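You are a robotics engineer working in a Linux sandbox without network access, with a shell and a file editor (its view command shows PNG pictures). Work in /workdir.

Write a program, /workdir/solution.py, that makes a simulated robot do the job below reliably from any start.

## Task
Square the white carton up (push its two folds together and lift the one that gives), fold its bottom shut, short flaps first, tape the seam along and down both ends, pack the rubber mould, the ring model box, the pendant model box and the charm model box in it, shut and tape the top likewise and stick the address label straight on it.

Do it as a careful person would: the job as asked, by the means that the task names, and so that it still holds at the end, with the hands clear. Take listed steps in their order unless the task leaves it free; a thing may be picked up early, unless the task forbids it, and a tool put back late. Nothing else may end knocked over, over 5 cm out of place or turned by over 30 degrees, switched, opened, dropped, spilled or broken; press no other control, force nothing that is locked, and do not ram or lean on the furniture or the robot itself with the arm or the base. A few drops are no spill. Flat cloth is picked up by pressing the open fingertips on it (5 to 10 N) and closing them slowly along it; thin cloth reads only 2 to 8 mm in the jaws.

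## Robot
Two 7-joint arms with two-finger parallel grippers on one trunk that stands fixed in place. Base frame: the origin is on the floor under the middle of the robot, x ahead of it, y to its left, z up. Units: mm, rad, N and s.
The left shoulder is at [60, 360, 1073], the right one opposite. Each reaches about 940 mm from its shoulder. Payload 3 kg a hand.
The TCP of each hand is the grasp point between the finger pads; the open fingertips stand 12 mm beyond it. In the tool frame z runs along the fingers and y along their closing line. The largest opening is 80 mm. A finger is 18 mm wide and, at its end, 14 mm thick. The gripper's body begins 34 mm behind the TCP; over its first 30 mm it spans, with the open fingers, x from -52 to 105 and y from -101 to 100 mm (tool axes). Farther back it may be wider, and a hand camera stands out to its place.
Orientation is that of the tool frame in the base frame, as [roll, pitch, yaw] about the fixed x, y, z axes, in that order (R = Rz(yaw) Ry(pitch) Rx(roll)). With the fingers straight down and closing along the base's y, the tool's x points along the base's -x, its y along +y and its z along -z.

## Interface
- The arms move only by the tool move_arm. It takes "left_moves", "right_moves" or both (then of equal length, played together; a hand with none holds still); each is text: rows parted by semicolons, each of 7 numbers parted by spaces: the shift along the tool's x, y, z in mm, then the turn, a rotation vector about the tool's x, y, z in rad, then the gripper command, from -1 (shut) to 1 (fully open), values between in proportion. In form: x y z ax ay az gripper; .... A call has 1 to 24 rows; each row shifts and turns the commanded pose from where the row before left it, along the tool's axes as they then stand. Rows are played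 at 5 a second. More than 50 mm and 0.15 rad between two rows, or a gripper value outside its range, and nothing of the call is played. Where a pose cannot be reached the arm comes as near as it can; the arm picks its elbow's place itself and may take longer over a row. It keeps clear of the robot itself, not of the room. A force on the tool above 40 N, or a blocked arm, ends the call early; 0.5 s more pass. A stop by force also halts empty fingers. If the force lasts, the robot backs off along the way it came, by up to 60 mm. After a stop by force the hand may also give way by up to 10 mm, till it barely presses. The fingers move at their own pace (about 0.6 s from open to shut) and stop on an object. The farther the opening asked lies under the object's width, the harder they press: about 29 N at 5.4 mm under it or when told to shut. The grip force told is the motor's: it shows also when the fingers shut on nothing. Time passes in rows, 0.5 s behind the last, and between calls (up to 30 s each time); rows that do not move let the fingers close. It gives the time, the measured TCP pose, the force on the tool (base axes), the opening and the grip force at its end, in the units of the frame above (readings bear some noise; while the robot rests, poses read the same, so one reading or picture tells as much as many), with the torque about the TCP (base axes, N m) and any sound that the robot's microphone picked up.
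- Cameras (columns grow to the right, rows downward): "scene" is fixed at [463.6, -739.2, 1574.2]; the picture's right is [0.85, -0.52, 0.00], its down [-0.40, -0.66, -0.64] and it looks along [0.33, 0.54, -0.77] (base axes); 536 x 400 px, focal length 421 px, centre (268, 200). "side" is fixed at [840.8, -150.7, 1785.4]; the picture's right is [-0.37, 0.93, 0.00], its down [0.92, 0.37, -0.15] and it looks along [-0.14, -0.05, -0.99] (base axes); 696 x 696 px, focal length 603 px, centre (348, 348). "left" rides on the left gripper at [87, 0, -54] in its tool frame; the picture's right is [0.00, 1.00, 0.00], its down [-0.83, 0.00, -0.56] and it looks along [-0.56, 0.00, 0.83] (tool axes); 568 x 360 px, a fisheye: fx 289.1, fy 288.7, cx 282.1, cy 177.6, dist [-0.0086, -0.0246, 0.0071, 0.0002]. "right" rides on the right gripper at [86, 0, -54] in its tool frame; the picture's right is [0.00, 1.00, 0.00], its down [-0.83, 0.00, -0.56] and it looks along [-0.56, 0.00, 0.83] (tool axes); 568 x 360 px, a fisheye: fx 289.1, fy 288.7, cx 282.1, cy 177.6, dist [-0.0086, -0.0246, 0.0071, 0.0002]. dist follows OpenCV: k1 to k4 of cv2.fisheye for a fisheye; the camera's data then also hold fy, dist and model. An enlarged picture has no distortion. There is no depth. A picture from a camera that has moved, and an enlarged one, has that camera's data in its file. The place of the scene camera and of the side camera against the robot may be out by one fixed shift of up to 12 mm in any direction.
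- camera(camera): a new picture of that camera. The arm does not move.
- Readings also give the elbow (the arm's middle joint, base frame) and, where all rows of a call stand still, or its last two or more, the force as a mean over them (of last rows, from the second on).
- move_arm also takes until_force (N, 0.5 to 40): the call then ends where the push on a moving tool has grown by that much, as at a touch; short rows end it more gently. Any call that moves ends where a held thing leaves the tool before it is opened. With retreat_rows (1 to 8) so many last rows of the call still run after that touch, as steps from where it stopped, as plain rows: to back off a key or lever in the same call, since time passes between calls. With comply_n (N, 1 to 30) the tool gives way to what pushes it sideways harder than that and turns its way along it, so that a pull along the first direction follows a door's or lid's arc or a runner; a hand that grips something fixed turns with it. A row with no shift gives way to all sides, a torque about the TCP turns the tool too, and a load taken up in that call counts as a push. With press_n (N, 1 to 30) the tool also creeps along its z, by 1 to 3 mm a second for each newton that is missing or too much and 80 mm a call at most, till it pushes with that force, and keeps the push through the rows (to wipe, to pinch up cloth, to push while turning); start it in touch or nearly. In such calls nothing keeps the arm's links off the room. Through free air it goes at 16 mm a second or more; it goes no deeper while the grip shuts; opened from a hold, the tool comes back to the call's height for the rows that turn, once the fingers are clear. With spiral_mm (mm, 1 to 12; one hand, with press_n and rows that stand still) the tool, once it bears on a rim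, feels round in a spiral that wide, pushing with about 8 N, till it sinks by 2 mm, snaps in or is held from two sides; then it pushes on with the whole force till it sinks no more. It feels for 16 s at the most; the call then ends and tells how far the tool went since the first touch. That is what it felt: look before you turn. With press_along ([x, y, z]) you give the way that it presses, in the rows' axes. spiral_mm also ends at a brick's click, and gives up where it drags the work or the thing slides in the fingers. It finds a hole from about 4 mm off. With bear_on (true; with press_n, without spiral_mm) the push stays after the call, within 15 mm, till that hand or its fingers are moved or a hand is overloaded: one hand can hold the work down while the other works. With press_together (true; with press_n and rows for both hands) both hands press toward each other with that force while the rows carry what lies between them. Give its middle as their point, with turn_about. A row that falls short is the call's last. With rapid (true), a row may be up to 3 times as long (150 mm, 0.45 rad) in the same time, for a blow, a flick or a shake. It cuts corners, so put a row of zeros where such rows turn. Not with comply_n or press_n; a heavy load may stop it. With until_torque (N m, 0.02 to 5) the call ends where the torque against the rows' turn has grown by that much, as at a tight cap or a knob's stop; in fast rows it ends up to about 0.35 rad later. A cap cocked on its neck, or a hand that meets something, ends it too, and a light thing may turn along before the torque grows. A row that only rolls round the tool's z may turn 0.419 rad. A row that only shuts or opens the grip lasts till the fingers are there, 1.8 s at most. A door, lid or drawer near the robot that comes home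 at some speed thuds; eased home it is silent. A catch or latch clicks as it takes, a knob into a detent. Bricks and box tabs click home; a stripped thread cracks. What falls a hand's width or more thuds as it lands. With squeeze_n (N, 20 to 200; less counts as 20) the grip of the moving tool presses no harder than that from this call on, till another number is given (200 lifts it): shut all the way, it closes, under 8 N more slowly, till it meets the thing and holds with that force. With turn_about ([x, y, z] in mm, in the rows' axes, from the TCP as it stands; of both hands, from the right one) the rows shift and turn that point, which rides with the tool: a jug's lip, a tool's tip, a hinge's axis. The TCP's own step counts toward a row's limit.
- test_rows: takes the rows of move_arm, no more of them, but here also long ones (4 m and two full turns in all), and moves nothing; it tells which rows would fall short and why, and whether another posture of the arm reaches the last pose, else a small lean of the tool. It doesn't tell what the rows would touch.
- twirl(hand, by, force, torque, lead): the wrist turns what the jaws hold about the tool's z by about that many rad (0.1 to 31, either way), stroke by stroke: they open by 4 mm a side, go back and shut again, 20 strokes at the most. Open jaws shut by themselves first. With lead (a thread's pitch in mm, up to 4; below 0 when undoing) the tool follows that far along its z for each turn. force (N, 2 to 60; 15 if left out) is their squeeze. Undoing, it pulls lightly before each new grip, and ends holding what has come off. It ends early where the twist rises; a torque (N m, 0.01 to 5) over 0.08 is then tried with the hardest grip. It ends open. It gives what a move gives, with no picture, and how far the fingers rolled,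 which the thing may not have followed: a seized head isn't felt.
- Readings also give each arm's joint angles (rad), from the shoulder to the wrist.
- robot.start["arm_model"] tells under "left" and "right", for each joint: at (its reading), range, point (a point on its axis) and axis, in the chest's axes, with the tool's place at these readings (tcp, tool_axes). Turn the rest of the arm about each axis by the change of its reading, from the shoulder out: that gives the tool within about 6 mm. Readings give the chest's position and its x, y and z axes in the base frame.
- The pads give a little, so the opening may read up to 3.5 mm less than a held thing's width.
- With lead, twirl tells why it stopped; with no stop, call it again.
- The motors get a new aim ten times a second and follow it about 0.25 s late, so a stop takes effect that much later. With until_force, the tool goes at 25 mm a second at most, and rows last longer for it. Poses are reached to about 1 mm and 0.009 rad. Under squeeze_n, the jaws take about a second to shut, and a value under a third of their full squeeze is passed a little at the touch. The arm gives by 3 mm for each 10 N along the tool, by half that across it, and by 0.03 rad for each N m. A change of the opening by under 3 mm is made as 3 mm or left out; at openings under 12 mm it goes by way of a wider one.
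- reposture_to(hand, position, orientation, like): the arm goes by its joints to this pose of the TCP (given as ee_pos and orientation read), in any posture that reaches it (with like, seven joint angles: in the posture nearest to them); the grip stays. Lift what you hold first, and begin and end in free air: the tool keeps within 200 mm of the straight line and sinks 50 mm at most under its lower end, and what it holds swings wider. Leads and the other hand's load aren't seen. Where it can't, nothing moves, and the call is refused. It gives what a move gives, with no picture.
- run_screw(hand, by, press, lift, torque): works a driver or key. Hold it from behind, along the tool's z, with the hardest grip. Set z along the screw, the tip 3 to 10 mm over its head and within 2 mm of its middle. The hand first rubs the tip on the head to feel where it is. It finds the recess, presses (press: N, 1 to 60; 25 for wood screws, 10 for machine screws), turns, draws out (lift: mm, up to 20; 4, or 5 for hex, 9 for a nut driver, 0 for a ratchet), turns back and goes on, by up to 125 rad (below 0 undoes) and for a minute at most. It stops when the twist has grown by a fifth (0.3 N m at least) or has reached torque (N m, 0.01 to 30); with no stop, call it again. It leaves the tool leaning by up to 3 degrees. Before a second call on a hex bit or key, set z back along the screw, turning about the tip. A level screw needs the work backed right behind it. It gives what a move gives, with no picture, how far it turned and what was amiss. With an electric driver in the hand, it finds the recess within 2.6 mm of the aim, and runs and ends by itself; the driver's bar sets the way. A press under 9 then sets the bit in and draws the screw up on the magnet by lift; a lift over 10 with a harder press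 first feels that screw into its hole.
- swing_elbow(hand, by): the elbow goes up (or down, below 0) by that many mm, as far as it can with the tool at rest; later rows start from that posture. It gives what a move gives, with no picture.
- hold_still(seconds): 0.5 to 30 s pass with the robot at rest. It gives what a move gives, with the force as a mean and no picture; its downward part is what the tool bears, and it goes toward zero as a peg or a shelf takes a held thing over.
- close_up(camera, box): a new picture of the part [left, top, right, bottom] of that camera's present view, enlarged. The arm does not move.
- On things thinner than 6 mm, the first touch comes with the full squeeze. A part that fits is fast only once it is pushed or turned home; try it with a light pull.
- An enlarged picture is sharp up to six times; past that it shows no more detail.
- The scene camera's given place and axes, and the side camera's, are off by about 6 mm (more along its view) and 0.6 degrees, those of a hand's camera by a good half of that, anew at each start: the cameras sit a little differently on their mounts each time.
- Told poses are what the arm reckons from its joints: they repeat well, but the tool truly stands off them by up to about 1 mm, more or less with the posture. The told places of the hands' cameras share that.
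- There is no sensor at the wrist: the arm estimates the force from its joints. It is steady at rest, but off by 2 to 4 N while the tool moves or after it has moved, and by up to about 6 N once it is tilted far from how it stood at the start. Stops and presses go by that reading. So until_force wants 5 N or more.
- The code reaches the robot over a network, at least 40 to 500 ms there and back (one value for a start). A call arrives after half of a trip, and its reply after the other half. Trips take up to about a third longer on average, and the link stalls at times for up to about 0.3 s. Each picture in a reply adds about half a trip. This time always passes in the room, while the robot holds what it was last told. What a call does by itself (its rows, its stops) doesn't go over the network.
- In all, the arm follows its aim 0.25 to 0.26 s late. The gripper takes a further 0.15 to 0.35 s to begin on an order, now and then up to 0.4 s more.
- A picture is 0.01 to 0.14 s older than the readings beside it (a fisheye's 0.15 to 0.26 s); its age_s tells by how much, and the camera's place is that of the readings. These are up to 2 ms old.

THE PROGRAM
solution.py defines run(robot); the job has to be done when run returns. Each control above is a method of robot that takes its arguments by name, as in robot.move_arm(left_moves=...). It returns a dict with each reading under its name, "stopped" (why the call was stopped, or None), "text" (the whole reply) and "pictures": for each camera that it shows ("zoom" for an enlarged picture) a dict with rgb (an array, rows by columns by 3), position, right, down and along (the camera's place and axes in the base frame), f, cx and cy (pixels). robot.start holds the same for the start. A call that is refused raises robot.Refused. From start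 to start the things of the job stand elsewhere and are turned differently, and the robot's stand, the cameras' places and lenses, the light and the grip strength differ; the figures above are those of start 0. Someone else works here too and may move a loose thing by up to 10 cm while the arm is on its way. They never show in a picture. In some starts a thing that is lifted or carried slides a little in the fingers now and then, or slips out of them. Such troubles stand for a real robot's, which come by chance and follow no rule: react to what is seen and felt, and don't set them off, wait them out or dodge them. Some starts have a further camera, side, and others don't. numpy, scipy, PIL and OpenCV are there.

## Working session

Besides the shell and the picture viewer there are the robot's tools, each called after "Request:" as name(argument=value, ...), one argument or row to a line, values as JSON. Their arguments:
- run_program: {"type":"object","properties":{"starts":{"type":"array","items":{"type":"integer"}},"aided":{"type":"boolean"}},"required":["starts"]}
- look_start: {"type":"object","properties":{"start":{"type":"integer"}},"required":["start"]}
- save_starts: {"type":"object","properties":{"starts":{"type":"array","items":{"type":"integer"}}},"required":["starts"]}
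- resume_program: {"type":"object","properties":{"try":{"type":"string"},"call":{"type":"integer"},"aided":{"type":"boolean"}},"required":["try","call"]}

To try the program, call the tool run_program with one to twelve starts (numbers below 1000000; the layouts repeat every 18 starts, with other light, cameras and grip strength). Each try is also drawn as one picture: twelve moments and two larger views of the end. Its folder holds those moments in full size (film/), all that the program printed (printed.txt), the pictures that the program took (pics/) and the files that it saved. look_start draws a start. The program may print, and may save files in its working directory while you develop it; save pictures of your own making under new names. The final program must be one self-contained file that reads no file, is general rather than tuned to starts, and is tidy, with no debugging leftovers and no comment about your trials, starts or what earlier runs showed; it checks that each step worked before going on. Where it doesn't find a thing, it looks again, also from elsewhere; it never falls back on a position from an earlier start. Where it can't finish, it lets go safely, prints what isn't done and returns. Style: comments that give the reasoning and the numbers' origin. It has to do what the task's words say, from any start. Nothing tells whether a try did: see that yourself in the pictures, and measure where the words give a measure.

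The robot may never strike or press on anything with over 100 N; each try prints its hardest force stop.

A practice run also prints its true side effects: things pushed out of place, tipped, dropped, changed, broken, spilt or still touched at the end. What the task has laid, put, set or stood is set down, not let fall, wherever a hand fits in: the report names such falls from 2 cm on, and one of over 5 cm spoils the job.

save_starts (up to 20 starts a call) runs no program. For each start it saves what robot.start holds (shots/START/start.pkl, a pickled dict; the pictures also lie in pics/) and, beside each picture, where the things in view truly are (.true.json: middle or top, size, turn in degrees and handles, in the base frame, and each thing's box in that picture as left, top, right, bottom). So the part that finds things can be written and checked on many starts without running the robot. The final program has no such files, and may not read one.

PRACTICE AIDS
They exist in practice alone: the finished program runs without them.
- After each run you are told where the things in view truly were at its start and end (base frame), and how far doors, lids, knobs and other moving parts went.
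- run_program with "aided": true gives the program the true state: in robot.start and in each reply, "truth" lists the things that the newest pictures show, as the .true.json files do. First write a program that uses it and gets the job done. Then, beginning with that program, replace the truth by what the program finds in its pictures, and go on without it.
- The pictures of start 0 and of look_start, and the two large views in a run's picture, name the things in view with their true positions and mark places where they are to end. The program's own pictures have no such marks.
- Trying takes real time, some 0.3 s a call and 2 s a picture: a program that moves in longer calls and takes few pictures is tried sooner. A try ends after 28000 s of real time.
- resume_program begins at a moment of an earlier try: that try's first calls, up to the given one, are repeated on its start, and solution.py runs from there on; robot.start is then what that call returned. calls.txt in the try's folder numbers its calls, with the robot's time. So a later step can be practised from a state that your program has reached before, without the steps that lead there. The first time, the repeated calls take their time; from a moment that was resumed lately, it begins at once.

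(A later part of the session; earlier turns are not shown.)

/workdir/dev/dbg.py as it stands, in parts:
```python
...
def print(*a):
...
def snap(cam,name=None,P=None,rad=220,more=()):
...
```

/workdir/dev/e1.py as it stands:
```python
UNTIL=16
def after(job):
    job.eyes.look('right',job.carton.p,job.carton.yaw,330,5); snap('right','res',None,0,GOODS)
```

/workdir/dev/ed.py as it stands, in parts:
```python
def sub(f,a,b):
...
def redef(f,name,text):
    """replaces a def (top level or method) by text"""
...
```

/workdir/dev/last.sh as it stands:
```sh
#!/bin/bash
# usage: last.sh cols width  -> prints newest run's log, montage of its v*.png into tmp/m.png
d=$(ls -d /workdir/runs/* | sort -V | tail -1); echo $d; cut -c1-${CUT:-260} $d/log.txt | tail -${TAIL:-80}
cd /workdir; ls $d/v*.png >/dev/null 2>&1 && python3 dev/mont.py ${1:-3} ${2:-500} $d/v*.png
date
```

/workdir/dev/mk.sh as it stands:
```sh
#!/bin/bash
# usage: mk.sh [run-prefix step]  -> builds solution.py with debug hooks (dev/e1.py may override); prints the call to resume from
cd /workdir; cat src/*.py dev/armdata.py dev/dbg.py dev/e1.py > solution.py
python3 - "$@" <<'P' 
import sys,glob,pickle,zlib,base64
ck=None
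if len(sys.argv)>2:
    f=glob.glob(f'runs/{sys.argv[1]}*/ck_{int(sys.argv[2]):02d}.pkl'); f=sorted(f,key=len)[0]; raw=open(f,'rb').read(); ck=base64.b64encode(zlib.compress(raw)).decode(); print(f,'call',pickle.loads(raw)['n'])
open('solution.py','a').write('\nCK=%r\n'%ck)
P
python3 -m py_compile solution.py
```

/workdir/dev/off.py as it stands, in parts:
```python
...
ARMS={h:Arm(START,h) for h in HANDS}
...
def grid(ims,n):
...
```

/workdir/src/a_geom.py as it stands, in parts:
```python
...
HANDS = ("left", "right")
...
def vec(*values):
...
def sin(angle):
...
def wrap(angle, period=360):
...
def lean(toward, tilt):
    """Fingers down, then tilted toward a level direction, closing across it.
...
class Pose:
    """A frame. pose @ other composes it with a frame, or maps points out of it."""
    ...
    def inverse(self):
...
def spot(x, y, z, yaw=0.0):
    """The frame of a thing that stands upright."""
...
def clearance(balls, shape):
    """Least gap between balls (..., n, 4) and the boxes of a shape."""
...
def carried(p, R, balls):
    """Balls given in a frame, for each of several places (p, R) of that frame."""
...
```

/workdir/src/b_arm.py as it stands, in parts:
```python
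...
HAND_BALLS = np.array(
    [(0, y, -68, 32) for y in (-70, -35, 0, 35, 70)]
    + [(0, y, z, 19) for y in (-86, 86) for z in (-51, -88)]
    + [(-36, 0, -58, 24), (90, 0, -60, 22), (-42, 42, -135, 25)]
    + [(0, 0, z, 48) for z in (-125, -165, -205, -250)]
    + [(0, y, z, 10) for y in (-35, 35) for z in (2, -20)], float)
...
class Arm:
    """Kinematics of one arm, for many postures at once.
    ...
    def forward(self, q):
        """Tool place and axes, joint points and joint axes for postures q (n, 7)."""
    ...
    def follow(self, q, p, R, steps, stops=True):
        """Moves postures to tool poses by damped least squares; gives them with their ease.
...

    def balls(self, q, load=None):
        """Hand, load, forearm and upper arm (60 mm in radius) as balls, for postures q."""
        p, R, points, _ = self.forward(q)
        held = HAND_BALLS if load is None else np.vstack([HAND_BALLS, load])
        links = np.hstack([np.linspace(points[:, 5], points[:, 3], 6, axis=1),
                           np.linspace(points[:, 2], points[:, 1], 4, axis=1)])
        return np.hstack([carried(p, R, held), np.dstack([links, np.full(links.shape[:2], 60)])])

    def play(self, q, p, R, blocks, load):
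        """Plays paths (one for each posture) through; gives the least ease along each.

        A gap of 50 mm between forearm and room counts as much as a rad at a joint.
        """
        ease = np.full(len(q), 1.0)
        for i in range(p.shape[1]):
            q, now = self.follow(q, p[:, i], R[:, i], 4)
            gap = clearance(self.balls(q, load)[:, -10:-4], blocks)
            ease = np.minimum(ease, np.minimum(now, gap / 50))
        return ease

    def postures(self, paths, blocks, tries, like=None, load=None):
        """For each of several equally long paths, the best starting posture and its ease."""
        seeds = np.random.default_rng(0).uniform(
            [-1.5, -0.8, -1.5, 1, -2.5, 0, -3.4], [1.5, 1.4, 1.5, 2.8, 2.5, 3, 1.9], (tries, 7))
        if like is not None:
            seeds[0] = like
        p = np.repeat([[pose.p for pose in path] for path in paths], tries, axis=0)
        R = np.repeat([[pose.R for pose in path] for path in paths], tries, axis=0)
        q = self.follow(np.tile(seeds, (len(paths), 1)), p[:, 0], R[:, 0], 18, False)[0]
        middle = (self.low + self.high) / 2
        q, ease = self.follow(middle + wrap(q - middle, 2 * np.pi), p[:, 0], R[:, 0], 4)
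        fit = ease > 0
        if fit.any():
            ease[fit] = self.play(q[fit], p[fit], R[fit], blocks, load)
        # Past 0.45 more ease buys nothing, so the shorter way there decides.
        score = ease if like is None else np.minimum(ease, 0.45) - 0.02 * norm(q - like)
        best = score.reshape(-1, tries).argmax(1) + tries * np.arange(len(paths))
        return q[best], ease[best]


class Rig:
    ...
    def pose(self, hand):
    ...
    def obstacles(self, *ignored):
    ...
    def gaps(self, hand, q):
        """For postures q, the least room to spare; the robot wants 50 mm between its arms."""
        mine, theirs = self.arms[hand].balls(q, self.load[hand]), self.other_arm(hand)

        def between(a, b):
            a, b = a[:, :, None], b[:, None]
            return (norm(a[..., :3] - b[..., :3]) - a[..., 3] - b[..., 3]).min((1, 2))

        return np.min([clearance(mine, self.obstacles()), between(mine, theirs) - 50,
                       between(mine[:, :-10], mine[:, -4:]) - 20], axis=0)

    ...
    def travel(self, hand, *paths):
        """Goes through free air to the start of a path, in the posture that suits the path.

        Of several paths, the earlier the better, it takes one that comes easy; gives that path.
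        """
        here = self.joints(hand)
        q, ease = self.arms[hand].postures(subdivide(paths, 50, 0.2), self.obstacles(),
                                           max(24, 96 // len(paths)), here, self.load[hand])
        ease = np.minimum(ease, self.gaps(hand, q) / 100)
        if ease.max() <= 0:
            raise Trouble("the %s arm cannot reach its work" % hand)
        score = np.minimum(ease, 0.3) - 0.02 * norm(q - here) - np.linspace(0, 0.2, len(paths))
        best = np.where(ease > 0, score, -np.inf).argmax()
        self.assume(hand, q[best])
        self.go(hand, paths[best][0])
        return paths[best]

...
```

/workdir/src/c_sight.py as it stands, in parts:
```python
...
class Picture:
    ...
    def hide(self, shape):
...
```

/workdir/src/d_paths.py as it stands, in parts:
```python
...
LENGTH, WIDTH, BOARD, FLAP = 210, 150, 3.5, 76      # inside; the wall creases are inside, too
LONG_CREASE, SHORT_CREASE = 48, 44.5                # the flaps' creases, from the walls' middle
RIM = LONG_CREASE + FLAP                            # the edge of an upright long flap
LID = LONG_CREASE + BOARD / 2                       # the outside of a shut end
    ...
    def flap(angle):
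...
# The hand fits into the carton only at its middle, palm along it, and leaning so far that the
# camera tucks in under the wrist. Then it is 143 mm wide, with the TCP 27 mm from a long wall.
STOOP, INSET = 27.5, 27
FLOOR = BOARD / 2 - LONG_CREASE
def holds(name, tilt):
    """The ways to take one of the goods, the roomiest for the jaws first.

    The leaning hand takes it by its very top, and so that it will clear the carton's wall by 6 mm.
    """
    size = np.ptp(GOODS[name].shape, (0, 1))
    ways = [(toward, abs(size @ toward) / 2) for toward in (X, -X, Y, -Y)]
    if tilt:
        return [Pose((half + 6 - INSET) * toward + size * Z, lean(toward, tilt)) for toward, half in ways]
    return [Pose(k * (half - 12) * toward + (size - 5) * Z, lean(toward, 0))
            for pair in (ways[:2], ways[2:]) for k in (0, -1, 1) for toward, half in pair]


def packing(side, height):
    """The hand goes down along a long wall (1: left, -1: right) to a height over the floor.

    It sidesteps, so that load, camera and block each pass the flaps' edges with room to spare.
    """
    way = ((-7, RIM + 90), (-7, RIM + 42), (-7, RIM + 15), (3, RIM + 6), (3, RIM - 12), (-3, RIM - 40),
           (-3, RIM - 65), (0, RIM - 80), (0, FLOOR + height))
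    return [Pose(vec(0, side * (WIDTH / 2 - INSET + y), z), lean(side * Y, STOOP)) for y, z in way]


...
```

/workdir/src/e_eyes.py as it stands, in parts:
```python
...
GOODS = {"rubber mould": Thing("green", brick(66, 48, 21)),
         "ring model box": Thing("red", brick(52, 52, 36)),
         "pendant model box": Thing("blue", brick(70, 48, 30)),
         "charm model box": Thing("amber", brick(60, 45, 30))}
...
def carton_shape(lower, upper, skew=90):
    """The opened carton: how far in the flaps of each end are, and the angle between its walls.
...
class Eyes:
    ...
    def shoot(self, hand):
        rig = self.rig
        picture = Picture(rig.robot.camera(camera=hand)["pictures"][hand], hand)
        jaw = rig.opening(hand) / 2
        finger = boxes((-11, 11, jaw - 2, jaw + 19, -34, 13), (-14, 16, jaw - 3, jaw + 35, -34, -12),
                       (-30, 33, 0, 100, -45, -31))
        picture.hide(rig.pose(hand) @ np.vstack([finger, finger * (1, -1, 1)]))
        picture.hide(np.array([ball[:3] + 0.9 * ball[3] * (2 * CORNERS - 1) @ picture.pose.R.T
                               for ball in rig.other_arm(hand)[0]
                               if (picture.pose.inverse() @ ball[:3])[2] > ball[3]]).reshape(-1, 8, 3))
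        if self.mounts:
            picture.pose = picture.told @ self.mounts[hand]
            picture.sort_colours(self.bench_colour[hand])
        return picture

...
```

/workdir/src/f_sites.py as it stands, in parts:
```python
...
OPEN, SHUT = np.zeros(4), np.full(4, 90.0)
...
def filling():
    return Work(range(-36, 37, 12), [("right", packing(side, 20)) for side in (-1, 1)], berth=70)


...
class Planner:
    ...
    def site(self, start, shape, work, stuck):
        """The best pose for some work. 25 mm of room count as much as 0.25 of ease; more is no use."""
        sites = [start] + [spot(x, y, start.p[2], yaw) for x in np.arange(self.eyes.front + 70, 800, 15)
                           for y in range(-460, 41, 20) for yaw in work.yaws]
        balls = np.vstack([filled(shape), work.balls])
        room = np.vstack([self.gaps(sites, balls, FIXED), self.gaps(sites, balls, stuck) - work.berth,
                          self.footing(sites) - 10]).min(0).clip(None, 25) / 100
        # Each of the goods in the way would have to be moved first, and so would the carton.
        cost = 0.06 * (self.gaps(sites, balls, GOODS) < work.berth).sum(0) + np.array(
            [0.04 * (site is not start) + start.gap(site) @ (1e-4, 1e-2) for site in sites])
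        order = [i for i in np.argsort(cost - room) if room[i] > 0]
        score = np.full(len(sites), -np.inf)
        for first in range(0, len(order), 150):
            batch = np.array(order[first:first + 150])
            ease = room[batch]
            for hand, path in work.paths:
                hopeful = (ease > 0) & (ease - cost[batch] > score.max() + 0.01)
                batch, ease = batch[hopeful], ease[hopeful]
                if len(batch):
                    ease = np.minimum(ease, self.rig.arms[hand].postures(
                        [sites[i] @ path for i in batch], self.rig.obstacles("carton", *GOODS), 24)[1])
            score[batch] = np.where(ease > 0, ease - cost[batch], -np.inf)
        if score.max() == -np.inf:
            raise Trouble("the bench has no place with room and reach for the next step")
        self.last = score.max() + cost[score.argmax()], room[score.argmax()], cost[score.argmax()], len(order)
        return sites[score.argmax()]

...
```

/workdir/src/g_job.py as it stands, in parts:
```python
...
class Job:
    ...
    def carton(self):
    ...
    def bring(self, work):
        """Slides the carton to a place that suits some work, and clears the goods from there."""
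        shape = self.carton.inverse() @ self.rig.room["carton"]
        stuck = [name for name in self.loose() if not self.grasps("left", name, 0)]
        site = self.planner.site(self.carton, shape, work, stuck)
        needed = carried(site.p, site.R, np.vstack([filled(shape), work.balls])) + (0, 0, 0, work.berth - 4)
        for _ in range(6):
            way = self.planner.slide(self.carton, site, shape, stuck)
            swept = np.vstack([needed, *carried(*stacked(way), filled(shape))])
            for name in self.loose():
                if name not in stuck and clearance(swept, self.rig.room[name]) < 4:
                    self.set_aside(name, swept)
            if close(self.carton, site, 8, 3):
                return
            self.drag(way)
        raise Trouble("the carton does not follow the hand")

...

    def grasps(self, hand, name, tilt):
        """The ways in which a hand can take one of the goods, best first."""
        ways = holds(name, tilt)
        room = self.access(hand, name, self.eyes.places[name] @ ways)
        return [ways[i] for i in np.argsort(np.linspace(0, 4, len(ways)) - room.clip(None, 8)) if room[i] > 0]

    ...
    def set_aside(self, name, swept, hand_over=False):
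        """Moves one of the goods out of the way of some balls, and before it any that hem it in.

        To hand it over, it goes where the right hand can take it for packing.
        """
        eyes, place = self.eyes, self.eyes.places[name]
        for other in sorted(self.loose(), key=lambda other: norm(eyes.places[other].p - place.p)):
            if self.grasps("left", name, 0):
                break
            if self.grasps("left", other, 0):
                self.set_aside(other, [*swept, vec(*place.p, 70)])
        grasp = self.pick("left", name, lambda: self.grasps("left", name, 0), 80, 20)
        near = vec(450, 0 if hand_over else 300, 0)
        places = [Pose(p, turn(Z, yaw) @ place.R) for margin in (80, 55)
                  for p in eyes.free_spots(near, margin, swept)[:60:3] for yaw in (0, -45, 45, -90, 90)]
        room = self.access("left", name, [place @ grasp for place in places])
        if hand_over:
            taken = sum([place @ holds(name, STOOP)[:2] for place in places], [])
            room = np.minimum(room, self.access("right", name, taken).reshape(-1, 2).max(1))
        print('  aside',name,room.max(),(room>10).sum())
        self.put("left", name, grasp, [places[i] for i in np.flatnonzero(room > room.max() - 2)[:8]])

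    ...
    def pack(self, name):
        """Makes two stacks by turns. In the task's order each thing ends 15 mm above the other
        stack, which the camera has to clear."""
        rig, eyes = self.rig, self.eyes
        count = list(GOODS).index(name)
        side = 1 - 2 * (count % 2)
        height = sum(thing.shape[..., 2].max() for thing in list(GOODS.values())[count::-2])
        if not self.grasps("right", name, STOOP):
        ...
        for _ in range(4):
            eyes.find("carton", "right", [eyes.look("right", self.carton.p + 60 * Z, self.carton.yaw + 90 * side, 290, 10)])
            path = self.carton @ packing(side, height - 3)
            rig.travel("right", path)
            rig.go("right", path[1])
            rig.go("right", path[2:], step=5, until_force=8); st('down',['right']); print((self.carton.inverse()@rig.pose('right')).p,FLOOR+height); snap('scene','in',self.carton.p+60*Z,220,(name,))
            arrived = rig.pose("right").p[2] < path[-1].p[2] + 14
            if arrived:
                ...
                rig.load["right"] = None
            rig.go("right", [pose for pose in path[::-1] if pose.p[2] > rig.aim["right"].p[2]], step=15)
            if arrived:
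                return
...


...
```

Request:
resume_program(
  try="072_start0",
  call=371,
  aided=true,
)

```text
start 0: the program ran to its end; ended at 665 s after 75 calls; force stops 0; side effects: pc mould is still touched; picture: runs/076_start0/film.png
truly, at the start (base frame, mm): white carton middle [691.0, -287.0, 742.0], turned -70.0 degrees; rubber mould middle [670.0, 6.0, 750.0], turned 47.0 degrees; white carton inside top [652.0, -302.0, 818.0], turned -70.0 degrees; ring model box middle [591.0, -114.0, 758.0], turned 56.0 degrees; pendant model box middle [572.0, 30.0, 755.0], turned -119.0 degrees; charm model box middle [727.0, 161.0, 755.0], turned -25.0 degrees; address label middle [805.0, -32.0, 815.0], turned -98.0 degrees; white carton left bottom flap middle [604.0, -287.0, 748.0], turned to 0.0 degrees (shut 90.0, open 0.0); white carton front bottom flap middle [610.0, -317.0, 742.0], turned to 0.0 degrees (shut 90.0, open 0.0); white carton left wall middle [681.0, -259.0, 748.0], turned to 2.0 degrees (shut 90.0, open 0.0); white carton back bottom flap middle [662.0, -458.0, 751.0], turned to 0.0 degrees (shut 90.0, open 0.0); label feeder middle [831.0, -36.0, 777.0], turned -98.0 degrees; white carton left top flap middle [758.0, -230.0, 748.0], turned to 0.0 degrees (shut 90.0, open 0.0); white carton back wall middle [743.0, -428.0, 751.0], turned to 178.0 degrees (shut 90.0, open 0.0); white carton front top flap middle [772.0, -257.0, 742.0], turned to 0.0 degrees (shut 90.0, open 0.0); covering rubber slab middle [725.0, 500.0, 745.0], turned -90.0 degrees
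truly, at the end (base frame, mm): white carton middle [626.0, -401.0, 790.0], turned 179.0 degrees; rubber mould middle [625.0, -290.0, 992.0], turned 89.0 degrees; white carton inside top [627.0, -324.0, 748.0], turned 179.0 degrees; ring model box middle [582.0, 171.0, 758.0], turned 57.0 degrees; pendant model box middle [572.0, 30.0, 755.0], turned -119.0 degrees; charm model box middle [727.0, 161.0, 755.0], turned -25.0 degrees; address label middle [805.0, -32.0, 815.0], turned -98.0 degrees; white carton back top flap middle [626.0, -247.0, 876.0], turned to -0.8 degrees (shut 90.0, open 0.0); white carton front top flap middle [626.0, -402.0, 876.0], turned to -1.1 degrees (shut 90.0, open 0.0); white carton right top flap middle [519.0, -323.0, 872.0], turned to -0.0 degrees (shut 90.0, open 0.0); white carton left top flap middle [733.0, -325.0, 872.0], turned to 0.0 degrees (shut 90.0, open 0.0); white carton back wall middle [626.0, -247.0, 790.0], turned to 90.8 degrees (shut 90.0, open 0.0); white carton right wall middle [519.0, -323.0, 790.0], turned to 89.2 degrees (shut 90.0, open 0.0); white carton left wall middle [733.0, -325.0, 790.0], turned to 89.2 degrees (shut 90.0, open 0.0); white carton back bottom flap middle [625.0, -286.0, 742.0], turned to 90.2 degrees (shut 90.0, open 0.0); white carton right bottom flap middle [557.0, -323.0, 746.0], turned to 89.9 degrees (shut 90.0, open 0.0)
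truly, parts that move: white carton left bottom flap turns from 90 (shut) to 0 (open) degrees: 0 at the start, 0 to 89.9 on the way, 89.9 at the end; white carton front bottom flap turns from 90 (shut) to 0 (open) degrees: 0 at the start, 0 to 90.2 on the way, 90.2 at the end; white carton left wall turns from 90 (shut) to 0 (open) degrees: 2 at the start, 2 to 89.2 on the way, 89.2 at the end; white carton back bottom flap turns from 90 (shut) to 0 (open) degrees: 0 at the start, 0 to 90.2 on the way, 90.2 at the end; white carton left top flap turns from 90 (shut) to 0 (open) degrees: 0 at the start, 0 to 0 on the way, 0 at the end; white carton back wall turns from 90 (shut) to 0 (open) degrees: 178 at the start, 90.8 to 178 on the way, 90.8 at the end; white carton front top flap turns from 90 (shut) to 0 (open) degrees: 0 at the start, -1.1 to 0 on the way, -1.1 at the end; white carton back top flap turns from 90 (shut) to 0 (open) degrees: -1 at the start, -1 to -0.8 on the way, -0.8 at the end
```

```bash
cd /workdir && CUT=190 dev/last.sh 3 400
```

```text
/workdir/runs/076_start0
== 11 move #371 t=563
  site [ 625. -320.  789.] 0  [0.25 0.25 0.04] 4s
   hop left True d0.78 err 0.01 6.9s [ 0.02  0.15  0.61  1.85 -0.44  1.33  0.17]
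  see carton #378 [ 607.7 -299.5  789.2] -6.4 moved 0.4 0.5 q94/1 sk90.2 [-1. -1.  0.  0.] TRUE [ 608.  -300.2  790. ] y174.0 sk[89.2] Kt-1 fb90 rb90 
  see carton #386 [ 623.6 -319.   789.2] -0.2 moved 1.8 0.2 q95/1 sk91.6 [ 0.  0.  5. -2.] TRUE [ 625.5 -321.   790. ] y-180.0 sk[89.2] Kt-1 fb90 ft-1 lb90 
== 12 pack the rubber mould #386 t=587
  see rubber #391 [669.    8.1 739.5] -43.0 moved 2.6 0.1 q72/9 true [670.0, 6.0, 750.0] 47.0
picked t=602 r p[670.5  10.7 890.2] F[-0.1  1.4 -2. ] o64.2
  T v01_held carton [627, -398, 790] y-180.0 t90 Kbf=90 Ktf=-1 lbf=90 lw=89.2
  see carton #400 [ 624.  -319.3  789.2] -0.2 moved 0.5 0.0 q92/1 sk90.9 [ 1. 15. -1. -2.] TRUE [ 625.5 -321.   790. ] y-180.0 sk[89.2] Kb90 Kt-1 ft-1 rb90 
down t=617 r p[ 624.2 -274.1  849.9] F[ 2.8 -0.2  1.7] o64.2
[ 0.06 45.18 60.65] -25.25
  T v02_in rubber [625, -278, 839] y90.0 t0 carton [627, -404, 790] y180.0 t90 Kbf=90 Ktf=-1 ftf=-1 lw=89.2 rbf=90
  see carton #412 [ 623.1 -325.6  789.2] -0.7 moved 6.4 0.5 q92/1 sk90.9 [ 1. 10.  0.  1.] TRUE [ 626.  -323.2  790. ] y180.0 sk[89.2] Kb90 ft-1 rb90 
down t=633 r p[ 623.5 -275.1  901.7] F[0.1 3.1 2. ] o64.2
[ -0.18  50.47 112.45] -25.25
  T v03_in rubber [624, -279, 891] y89.0 t1 carton [626, -401, 790] y180.0 t90 Kbf=90 Ktf=-1 ftf=-1 lw=89.2 rbf=90
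  see carton #424 [ 624.7 -325.5  789.2] -0.9 moved 1.6 0.2 q89/1 sk90.9 [ 1. 15. -1.  1.] TRUE [ 626.  -323.2  790. ] y180.0 sk[89.2] Kb90 ft-1 rb90 
down t=648 r p[ 625.6 -274.6  901.3] F[2.8 1.9 0.3] o64.2
[  0.16  50.89 112.05] -25.25
  T v04_in rubber [626, -278, 891] y89.0 t1 carton [626, -401, 790] y179.0 t90 Kbf=90 Ktf=-1 ftf=-1 lw=89.2 rbf=90
  see carton #436 [ 624.6 -325.8  789.2] -0.9 moved 0.4 0.0 q90/1 sk90.8 [ 1. 15. -0.  1.] TRUE [ 626. -324.  790.] y179.0 sk[89.2] Kb90 ft-1 rb90 
down t=662 r p[ 626.1 -275.5  900.9] F[2.  2.2 1.7] o64.2
[  0.74  50.35 111.65] -25.25
  T v05_in rubber [626, -279, 890] y89.0 t1 carton [626, -401, 790] y179.0 t90 Kbf=90 Ktf=-1 ftf=-1 lw=89.2 rbf=90
#444 Traceback (most recent call last):
    t=time.time(); print('==',i,name,'#%d'%robot.n,'t=%.0f'%job.rig.reading['time']); step()
    *[("pack the " + name, lambda name=name: self.pack(name)) for name in GOODS],
    raise Trouble("the hand does not get into the carton")
<run_path>.Trouble: the hand does not get into the carton

fail t=665 l p[ 420.3  379.8 1179.9] F[ 0.2  1.1 -0.3] o39.0 | r p[ 624.1 -286.8 1002.7] F[ 3.1  1.5 -1.7] o64.2
  T v06_fail carton [626, -401, 790] y179.0 t90 Kbf=90 Ktf=-1 ftf=-1 lw=89.2 rbf=90
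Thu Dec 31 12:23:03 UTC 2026
```

View /workdir/tmp/m.png

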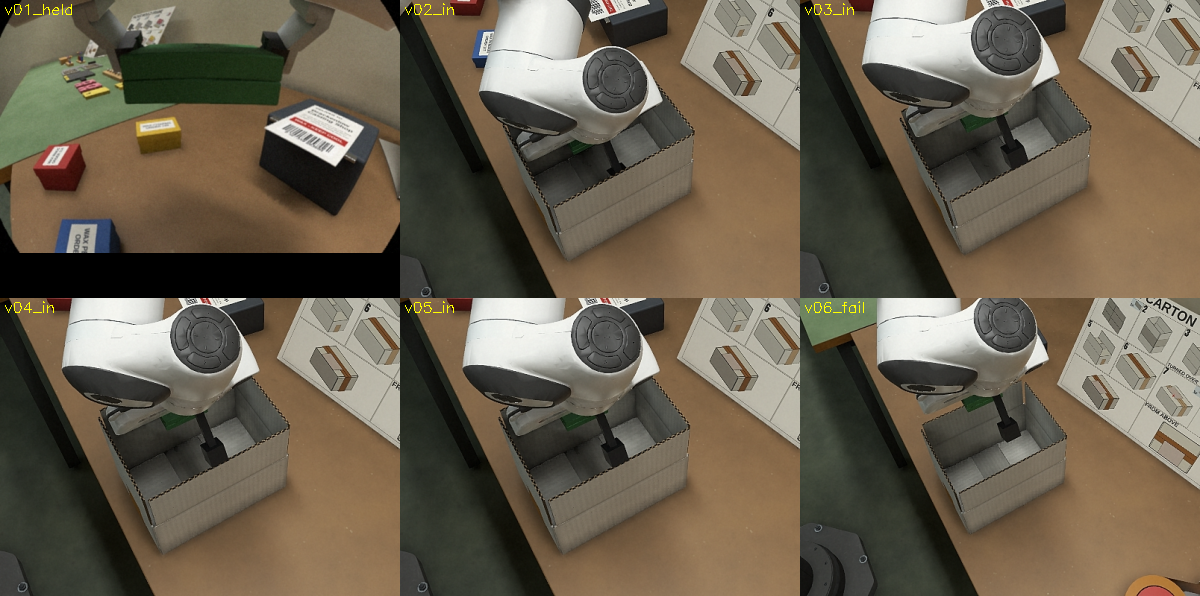

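```bash
cd /workdir && cat > tmp/e.py <<'E'
exec(open('dev/ed.py').read())
sub('d','''Then it is 143 mm wide, with the TCP 27 mm from a long wall.
STOOP, INSET = 27.5, 27''','''Then it is 144 mm wide, with the TCP 20 mm from a long wall.
STOOP, INSET = 34, 20''')
sub('d',"so that it will clear the carton's wall by 6 mm.","so that it will clear the carton's wall\n    by 5 mm. It leans a little less than in the carton, to keep the camera off the bench.")
sub('d','Pose((half + 6 - INSET) * toward + size * Z, lean(toward, tilt))','Pose((half + 5 - INSET) * toward + size * Z, lean(toward, tilt - 3))')
sub('d','''    way = ((-7, RIM + 90), (-7, RIM + 42), (-7, RIM + 15), (3, RIM + 6), (3, RIM - 12), (-3, RIM - 40),
           (-3, RIM - 65), (0, RIM - 80), (0, FLOOR + height))''','''    way = ((-7, RIM + 90), (-7, RIM + 45), (-7, RIM + 17), (5, RIM + 11), (5, RIM - 2), (-5, RIM - 45),
           (-5, RIM - 68), (-2, RIM - 85), (-2, FLOOR + height))''')
sub('e','''        picture.hide(np.array([ball''','''        if rig.load[hand] is not None:
            picture.hide(rig.pose(hand) @ (1.15 * rig.load[hand][None, :, :3]))
        picture.hide(np.array([ball''')
sub('g','self.carton.p + 60 * Z, self.carton.yaw + 90 * side, 290, 10','self.carton @ vec(0, 25 * side, 60), self.carton.yaw + 90 * side, 310, 10')
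sub('g','step=5, until_force=8)','step=5, until_force=14)')
sub('b','(90, 0, -60, 22)','(92, 0, -63, 21)')
E
python3 tmp/e.py; dev/mk.sh 076 12
```

```text
runs/076_start0/ck_12.pkl call 386
```

Request:
resume_program(
  try="076_start0",
  call=386,
  aided=true,
)

```text
start 0: the program ran to its end; ended at 722 s after 89 calls; force stops 0; side effects: pc rings is still touched; picture: runs/077_start0/film.png
truly, at the start (base frame, mm): white carton middle [691.0, -287.0, 742.0], turned -70.0 degrees; rubber mould middle [670.0, 6.0, 750.0], turned 47.0 degrees; white carton inside top [652.0, -302.0, 818.0], turned -70.0 degrees; ring model box middle [591.0, -114.0, 758.0], turned 56.0 degrees; pendant model box middle [572.0, 30.0, 755.0], turned -119.0 degrees; charm model box middle [727.0, 161.0, 755.0], turned -25.0 degrees; address label middle [805.0, -32.0, 815.0], turned -98.0 degrees; white carton left bottom flap middle [604.0, -287.0, 748.0], turned to 0.0 degrees (shut 90.0, open 0.0); white carton front bottom flap middle [610.0, -317.0, 742.0], turned to 0.0 degrees (shut 90.0, open 0.0); white carton left wall middle [681.0, -259.0, 748.0], turned to 2.0 degrees (shut 90.0, open 0.0); white carton back bottom flap middle [662.0, -458.0, 751.0], turned to 0.0 degrees (shut 90.0, open 0.0); label feeder middle [831.0, -36.0, 777.0], turned -98.0 degrees; white carton left top flap middle [758.0, -230.0, 748.0], turned to 0.0 degrees (shut 90.0, open 0.0); white carton back wall middle [743.0, -428.0, 751.0], turned to 178.0 degrees (shut 90.0, open 0.0); white carton front top flap middle [772.0, -257.0, 742.0], turned to 0.0 degrees (shut 90.0, open 0.0); covering rubber slab middle [725.0, 500.0, 745.0], turned -90.0 degrees
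truly, at the end (base frame, mm): white carton middle [460.0, -121.0, 155.0], turned -152.0 degrees; rubber mould middle [417.0, -137.0, 14.0], turned 118.0 degrees; white carton inside top [480.0, -158.0, 79.0], turned -152.0 degrees; ring model box middle [614.0, -503.0, 1131.0], turned 81.0 degrees; pendant model box middle [572.0, 30.0, 755.0], turned -119.0 degrees; charm model box middle [727.0, 161.0, 755.0], turned -25.0 degrees; address label middle [805.0, -32.0, 815.0], turned -98.0 degrees; red tape gun middle [688.0, -712.0, 769.0], turned 19.0 degrees
truly, parts that move: white carton left bottom flap turns from 90 (shut) to 0 (open) degrees: 0 at the start, 0 to 89.9 on the way, 89.8 at the end; white carton front bottom flap turns from 90 (shut) to 0 (open) degrees: 0 at the start, 0 to 90.2 on the way, 90.1 at the end; white carton left wall turns from 90 (shut) to 0 (open) degrees: 2 at the start, 2 to 89.2 on the way, 89.2 at the end; white carton back bottom flap turns from 90 (shut) to 0 (open) degrees: 0 at the start, 0 to 90.2 on the way, 90.1 at the end; white carton left top flap turns from 90 (shut) to 0 (open) degrees: 0 at the start, 0 to 0 on the way, 0 at the end; white carton back wall turns from 90 (shut) to 0 (open) degrees: 178 at the start, 90.8 to 178 on the way, 90.8 at the end; white carton front top flap turns from 90 (shut) to 0 (open) degrees: 0 at the start, -1.1 to 0 on the way, -1.1 at the end; white carton back top flap turns from 90 (shut) to 0 (open) degrees: -1 at the start, -2.4 to -1 on the way, -2.4 at the end
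```

```bash
cd /workdir && CUT=170 dev/last.sh 3 400
```

```text
/workdir/runs/077_start0
== 12 pack the rubber mould #386 t=587
  see rubber #391 [668.9   7.9 739.5] -43.0 moved 2.6 0.1 q72/9 true [670.0, 6.0, 750.0] 47.0
picked t=602 r p[675.7  13.9 890.9] F[ 1.2  2.8 -2.4] o64.2
  T v01_held carton [627, -398, 790] y-180.0 t90 Kbf=90 Ktf=-1 lbf=90 lw=89.2
  see carton #400 [ 623.6 -323.7  789.2] 0.2 moved 4.8 0.4 q93/1 sk90.7 [ 1.  3. -0.  2.] TRUE [ 625.5 -321.   790. ] y-180.0 sk[89.2] Kb90 Kt-1 ft-1 rb90 
down t=622 r p[ 623.5 -273.   768.6] F[ 3.  -0.5  0.5] o64.2
[  0.08  50.74 -20.65] -25.25
  T v02_in rubber [624, -282, 758] y90.0 t0 carton [626, -407, 790] y-180.0 t90 Kbf=90 Ktf=-1 fbf=90 lbf=90 lw=89.2 rbf=90 rtf=-1
== 13 pack the ring model box #410 t=627
  see ring #417 None  q2/9 true [582.0, 171.0, 758.0] 57.0
  see ring #421 None  q16/9 true [582.0, 171.0, 758.0] 57.0
   heard thud
   heard thud, thud, thud, thud
  see ring #438 [580.1 173.6 739.5] -118.6 moved 3.4 4.8 q71/9 true [582.0, 171.0, 758.0] 57.0
  see ring #444 [580.8 173.1 739.5] -123.9 moved 0.9 5.3 q82/1 true [582.0, 171.0, 758.0] 57.0
picked t=681 r p[587.4 182.3 904.5] F[ 4.1  1.6 -2.1] o50.8
  T v03_held carton [460, -121, 155] y-152.0 t180
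  see carton #453 None  q35/25 sk90.7 [ 1.  3. -0.  2.] TRUE None y-152.0 sk[]  
  see carton #457 None  q41/25 sk90.7 [ 1.  3. -0.  2.] TRUE None y-152.0 sk[]  
  see carton #473 None  q22/25 sk90.7 [ 1.  3. -0.  2.] TRUE None y-152.0 sk[]  
#473 Traceback (most recent call last):
    t=time.time(); print('==',i,name,'#%d'%robot.n,'t=%.0f'%job.rig.reading['time']); step()
    *[("pack the " + name, lambda name=name: self.pack(name)) for name in GOODS],
    eyes.find("carton", "right", [eyes.look("right", self.carton @ vec(0, 25 * side, 60), self.carton.yaw + 90 * side, 310, 10)])
    raise Trouble("the %s was not found" % name)
<run_path>.Trouble: the carton was not found

fail t=714 l p[ 420.2  379.8 1180.2] F[ 1.   0.4 -0.2] o39.0 | r p[ 616.3 -485.4 1143.3] F[ 1.4  2.1 -0.6] o50.8
  T v04_fail carton [460, -121, 155] y-152.0 t180
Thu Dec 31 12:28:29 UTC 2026
```

View /workdir/tmp/m.png

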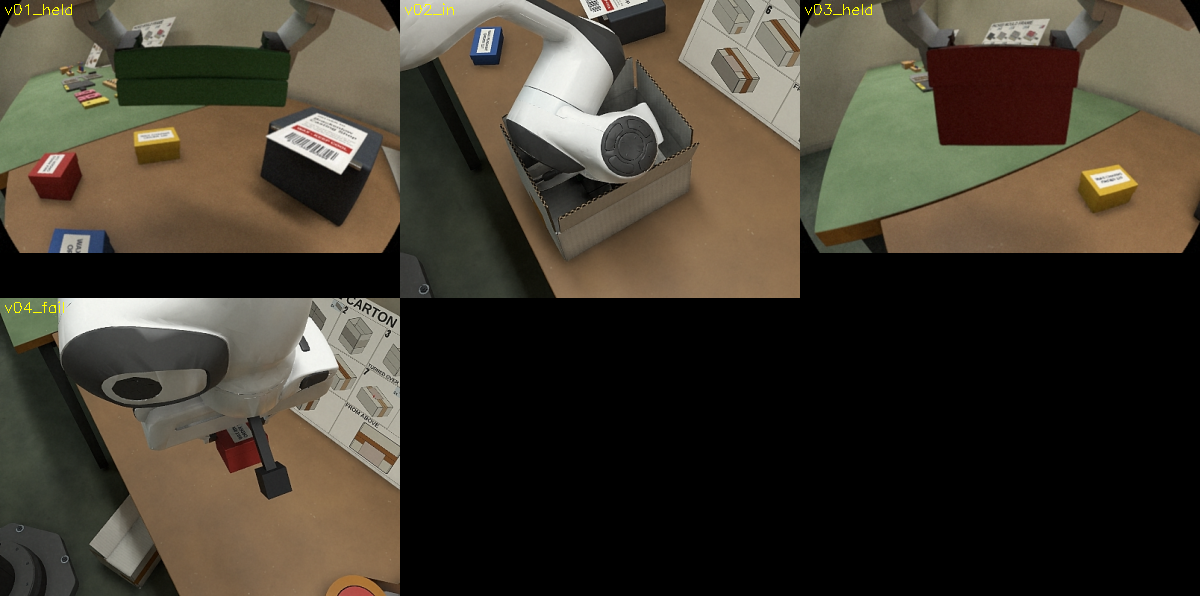

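```bash
cd /workdir && python3 - <<'E'
import pickle,cv2,numpy as np
d=pickle.load(open('runs/077_start0/v02_in.pkl','rb'))
for t in d['truth']:
    if 'carton' in t['name']: print(t['name'][6:],t.get('centre'),t.get('now'),t.get('tilt'),t.get('size'))
s=pickle.load(open('runs/077_start0/shot_0417.pkl','rb'))
print([(t['name'][6:],t.get('centre'),t.get('now')) for t in s['truth'] if 'carton' in t['name']], s['reading']['right_ee_pos'])
a=cv2.resize(d['rgb'][:,:,::-1],(670,500)); b=cv2.resize(s['rgb'][::-1,::-1,::-1],(400,253)); cv2.imwrite('tmp/m.png',np.hstack([a,np.vstack([b,0*b[:247]])]))
E
sed -n 405,411p runs/077_start0/calls.txt
```

```text
carton [626.0, -407.0, 790.0] None 90 [210.0, 96.0, 4.0]
carton inside None None None [198.0, 138.0]
carton back wall [624.0, -254.0, 790.0] 90.8 None None
carton back bottom flap [624.0, -292.0, 742.0] 90.2 None None
carton right bottom flap [556.0, -330.0, 746.0] 89.9 None None
carton left bottom flap [694.0, -331.0, 746.0] 89.9 None None
carton front bottom flap [626.0, -369.0, 742.0] 90.2 None None
carton back top flap [624.0, -253.0, 876.0] -1.0 None None
carton right wall [518.0, -331.0, 790.0] 89.2 None None
carton left wall [732.0, -330.0, 790.0] 89.2 None None
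carton right top flap [518.0, -331.0, 872.0] -0.6 None None
[('carton', [508.0, 33.0, 883.0], None), ('carton inside', None, None), ('carton back wall', [581.0, 168.0, 889.0], 90.8), ('carton back bottom flap', [567.0, 134.0, 840.0], 90.2), ('carton right bottom flap', [489.0, 134.0, 837.0], 89.8), ('carton left bottom flap', [608.0, 66.0, 847.0], 89.8), ('carton front bottom flap', [531.0, 66.0, 837.0], 90.2), ('carton back top flap', [575.0, 169.0, 975.0], -1.6), ('carton right wall', [452.0, 153.0, 878.0], 89.2), ('carton left wall', [638.0, 48.0, 894.0], 89.2), ('carton right top flap', [444.0, 153.0, 960.0], -1.5)] [566.8, 148.2, 875.1]
405 616.8 s move_arm
406 621.6 s move_arm
407 621.7 s camera
408 621.8 s close_up
409 623.0 s move_arm
410 627.4 s move_arm
411 628.2 s move_arm
```

View /workdir/tmp/m.png

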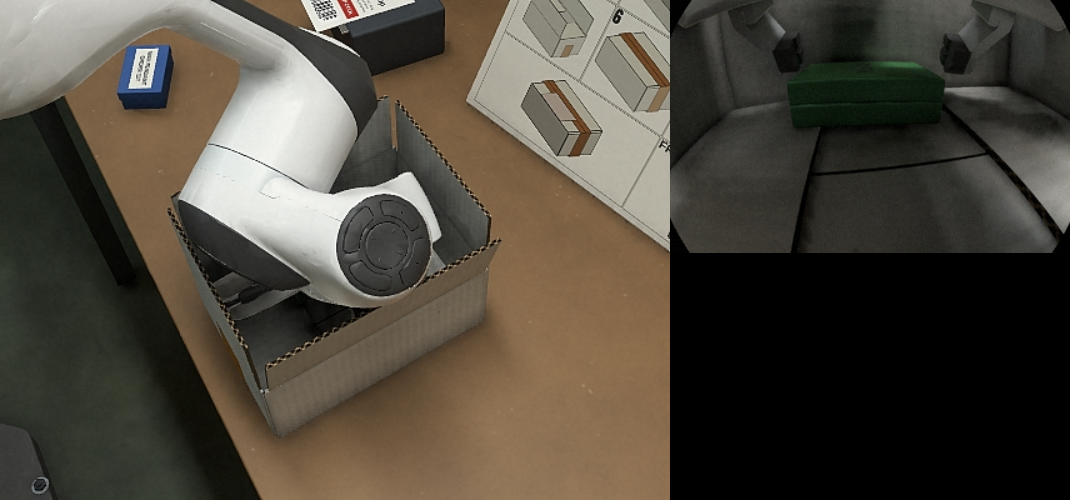

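```bash
cd /workdir && export OMP_NUM_THREADS=1 && cat > tmp/w1.py <<'E'
exec(open('dev/off.py').read())
A=ARMS['right']; ims=[]
def dproj(c,P):
    d=np.asarray(P,float)-c['position']; x,y,z=d@c['right'],d@c['down'],d@c['along']
    return np.stack([c['cx']+c['f']*x/z,c['cy']+c['f']*y/z],-1),c['f']/z
def wrist(A,q):
    p,R,pts,ax=A.forward(q); e2=ax[:,5]; f=ax[:,4]; z=R[:,:,2]
    c=pts[:,4]+f*((pts[:,5]-pts[:,4])*f).sum(1)[:,None]
    return p,R,c,e2,f,z
for s in (0,3):
    S=pickle.load(open(f'shots/{s}/start.pkl','rb'))
    for h in HANDS:
        A=Arm(S,h); p,R,c,e2,f,z=[v[0] for v in wrist(A,np.array([S[h+'_joint angles']]))]
        print(h,R.T@(c-p),e2,f,A.points[5]-c)
        for cam in ('scene','side'):
            if cam not in S['pictures']: continue
            C=S['pictures'][cam]; uv,k=dproj(C,c)
            if not(0<uv[0]<C['rgb'].shape[1] and 0<uv[1]<C['rgb'].shape[0]): continue
            m=1.0/k; M=np.float32([[m,0,200-m*uv[0]],[0,m,200-m*uv[1]]]); im=cv2.warpAffine(C['rgb'][:,:,::-1],M,(400,400),flags=cv2.INTER_CUBIC)
            for P,r,col in ((c,50,(0,255,0)),(c+60*e2,50,(0,0,255)),(c-60*e2,50,(255,0,0)),(p-207*z,45,(0,255,255)),(p-250*z,45,(0,255,255))):
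                u,kk=dproj(C,P); cv2.circle(im,tuple(np.int32(M@[*u,1])),int(r*kk*m),col)
            ims.append(im)
grid(ims[:3],3)
E
python3 tmp/w1.py
```

```text
left [  84.09   26.02 -207.01] [ 0.3   0.96 -0.  ] [-0.79  0.25  0.56] [-0.15  0.02 -0.01]
right [  86.91  -13.61 -206.98] [-0.16  0.99 -0.  ] [ 0.74  0.12 -0.67] [-0.05  0.33  0.21]
left [  80.06   36.47 -207.  ] [ 0.41  0.91 -0.  ] [-0.79  0.36  0.49] [0.19 0.22 0.34]
right [  88.      0.19 -206.95] [0. 1. 0.] [ 0.88 -0.   -0.48] [0.05 0.54 0.  ]
```

View /workdir/tmp/m.png

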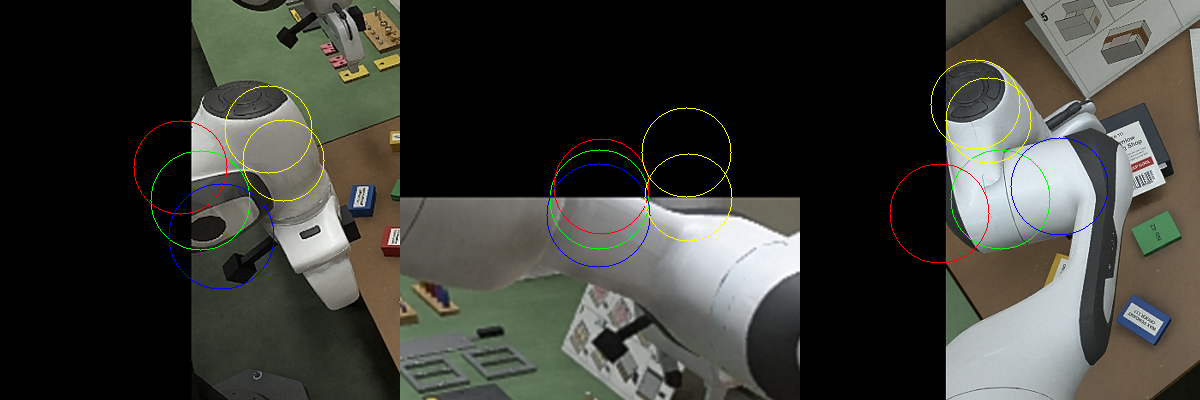

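```bash
cd /workdir && sed -i "s/for s in (0,3):/for s in range(1,18):/; s/for h in HANDS:/for h in ['right']:/; s/^        print(h.*//; s/0<uv\[0\]<C\['rgb'\].shape\[1\] and 0<uv\[1\]<C\['rgb'\].shape\[0\]/70<uv[0]<C['rgb'].shape[1]-70 and 70<uv[1]<C['rgb'].shape[0]-70/; s/(c+60\*e2,50/(c+75*e2,45/; s/(c-60\*e2,50/(c-75*e2,10/" tmp/w1.py && python3 tmp/w1.py
```

```text
(no output)
```

View /workdir/tmp/m.png

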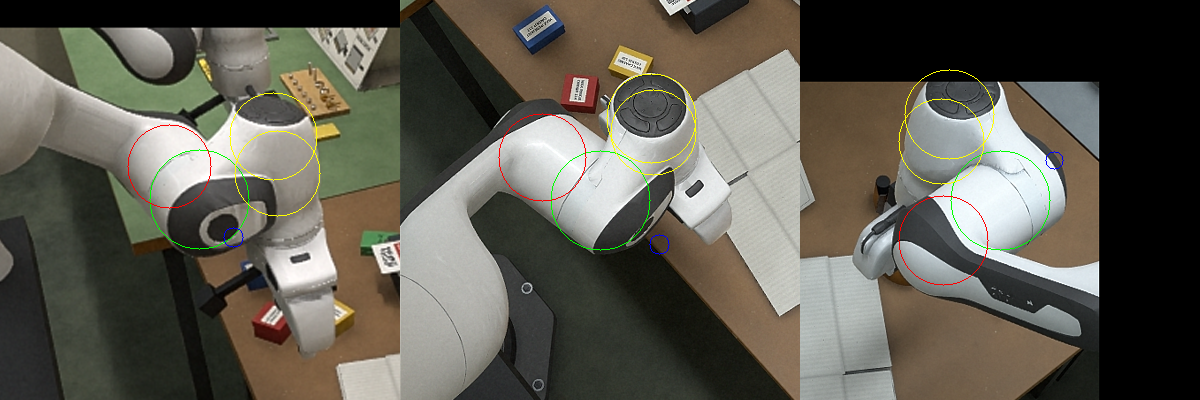

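```bash
cd /workdir && export OMP_NUM_THREADS=1 && cat > tmp/e.py <<'E'
exec(open('dev/ed.py').read())
redef('b','balls','''
    def balls(self, q, load=None):
        """Hand, load, wrist housing, forearm and upper arm as balls, for postures q.

        The housing reaches 125 mm along the sixth joint's axis, toward the other arm.
        """
        p, R, points, joint_axes = self.forward(q)
        held = HAND_BALLS if load is None else np.vstack([HAND_BALLS, load])
        housing = points[:, 5:6] - self.side * joint_axes[:, 5:6] * vec(-20, 30, 80)[:, None]
        links = np.hstack([np.linspace(points[:, 5], points[:, 3], 6, axis=1)[:, 1:],
                           np.linspace(points[:, 2], points[:, 1], 4, axis=1)])
        return np.hstack([carried(p, R, held), np.insert(housing, 3, 49, axis=2), np.insert(links, 3, 60, axis=2)])
''')
sub('b','[:, -10:-4]','[:, -12:-4]')
sub('b','mine[:, :-10]','mine[:, :-12]')
E
python3 tmp/e.py; cat > tmp/w2.py <<'E'
exec(open('dev/off.py').read())
A=ARMS['right']; rng=np.random.default_rng(0); sh=carton_shape(SHUT,OPEN)
seeds=rng.uniform([-1.5,-0.8,-1.5,1,-2.5,0,-3.4],[1.5,1.4,1.5,2.8,2.5,3,1.9],(150,7))
for xy in ((450,-300),(600,-300),(720,-300),(600,-150)):
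  for side,hgt in ((1,30),(-1,36)):
    o=[]
    for yaw in range(-75,46,15):
        c=spot(*xy,740+LID,yaw); P=c@packing(side,hgt)[-1]
        q=A.follow(seeds,P.p,P.R,25,False)[0]; m=(A.low+A.high)/2; q,e=A.follow(m+wrap(q-m,2*np.pi),P.p,P.R,4)
        q=q[e>0.15]; g=clearance(A.balls(q)[:,-12:-4],c@sh) if len(q) else [-99]
        o.append(int(max(g)))
    print(xy,side,o)
E
python3 tmp/w2.py
```

```text
(450, -300) 1 [31, 53, 54, 54, 40, 42, 51, 54, 54]
(450, -300) -1 [59, 59, 59, 54, 40, 28, -99, -99, 55]
(600, -300) 1 [47, 54, 53, 15, 20, 29, 39, 50, 54]
(600, -300) -1 [59, 59, 52, 39, 26, -99, -17, -16, -18]
(720, -300) 1 [52, 8, 4, 0, 8, 17, 28, 39, 49]
(720, -300) -1 [56, 49, 38, 25, -20, -16, -17, -16, -16]
(600, -150) 1 [19, 50, 48, 32, 9, 16, 24, 33, 43]
(600, -150) -1 [59, 59, 58, 49, 35, 23, -99, -99, -18]
```

```bash
cd /workdir && export OMP_NUM_THREADS=1 && cat > tmp/e.py <<'E'
exec(open('dev/ed.py').read())
sub('b','def play(self, q, p, R, blocks, load):','def play(self, q, p, R, blocks, load, work):')
sub('b','''as a rad at a joint.
''','''as a rad at a joint.
        work is a further obstacle, given in the frame of each path's start.
''')
sub('b','''            gap = clearance(self.balls(q, load)[:, -12:-4], blocks)
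''','''            forearm = self.balls(q, load)[:, -12:-4]
            gap = clearance(forearm, blocks)
            forearm[..., :3] = (forearm[..., :3] - p[:, :1]) @ R[:, 0]
            gap = np.minimum(gap, clearance(forearm, work))
''')
sub('b','def play(self, q, p, R, blocks, load, work):','def play(self, q, p, R, blocks, work):')
sub('b','self.balls(q, load)[:, -12:-4]','self.balls(q)[:, -12:-4]')
sub('b','like=None, load=None):','like=None, work=()):')
sub('b','R[fit], blocks, load)','R[fit], blocks, work)')
sub('b',', here, self.load[hand])',', here)')
sub('f','''self.rig.obstacles("carton", *GOODS), 24)[1])''','''self.rig.obstacles("carton", *GOODS), 24,
                        work=path[0].inverse() @ shape)[1])''')
sub('f','range(-36, 37, 12), [("right", packing(side, 20))','range(-48, -11, 6), [("right", packing(side, 0))')
sub('d','''Then it is 144 mm wide, with the TCP 20 mm from a long wall.
STOOP, INSET = 34, 20
FLOOR = BOARD / 2 - LONG_CREASE''','''Then it is 146 mm wide, with the TCP 21 mm from a long wall.
# Any deeper than DEEPEST the wrist would wedge against the other long flap.
STOOP, INSET, DEEPEST = 32, 21, -4
FLOOR = BOARD / 2 - LONG_CREASE''')
redef('d','holds','''
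def holds(name, to_pack):
    """The ways to take one of the goods, the roomiest for the jaws first.

    To pack it, the leaning hand takes it by its very top, so that it will clear the wall by
    5 mm. The flat mould is held so that it dips, as it would else not reach the floor.
    """
    size = np.ptp(GOODS[name].shape, (0, 1))
    ways = [(toward, abs(size @ toward) / 2) for toward in (X, -X, Y, -Y)]
    if to_pack:
        dip = 16 if size[2] < 25 else 2
        inset = INSET - 5 - size[2] * sin(dip)
        return [Pose((half - inset) * toward + (size + 3) * Z, lean(toward, STOOP - dip)) for toward, half in ways]
    return [Pose(k * (half - 12) * toward + (size - 5) * Z, lean(toward, 0))
            for pair in (ways[:2], ways[2:]) for k in (0, -1, 1) for toward, half in pair]
''')
sub('d','''(-5, RIM - 45),
           (-5, RIM - 68), (-2, RIM - 85), (-2, FLOOR + height))''','''(-5, RIM - 45),
           (-5, RIM - 68), (-3, RIM - 85), (-3, max(FLOOR + height, DEEPEST)))''')
sub('g','def grasps(self, hand, name, tilt):','def grasps(self, hand, name):')
sub('g','can take one of the goods, best first."""','can take one of the goods, best first; it is the right that packs."""')
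sub('g','holds(name, tilt)','holds(name, hand == "right")')
s=open('src/g_job.py').read().replace('name, 0)','name)').replace('other, 0)','other)').replace('holds(name, STOOP)','holds(name, True)').replace('name, STOOP)','name)').replace('packing(side, height - 3)','packing(side, height)').replace('step=5, until_force=14','step=5, until_force=8'); open('src/g_job.py','w').write(s)
sub('g','''> rig.aim["right"].p[2]], step=15)''','''> rig.aim["right"].p[2]], step=15); snap('scene',None,None,0,(name,))''')
E
python3 tmp/e.py; dev/mk.sh 072 11
```

```text
runs/072_start0/ck_11.pkl call 371
```

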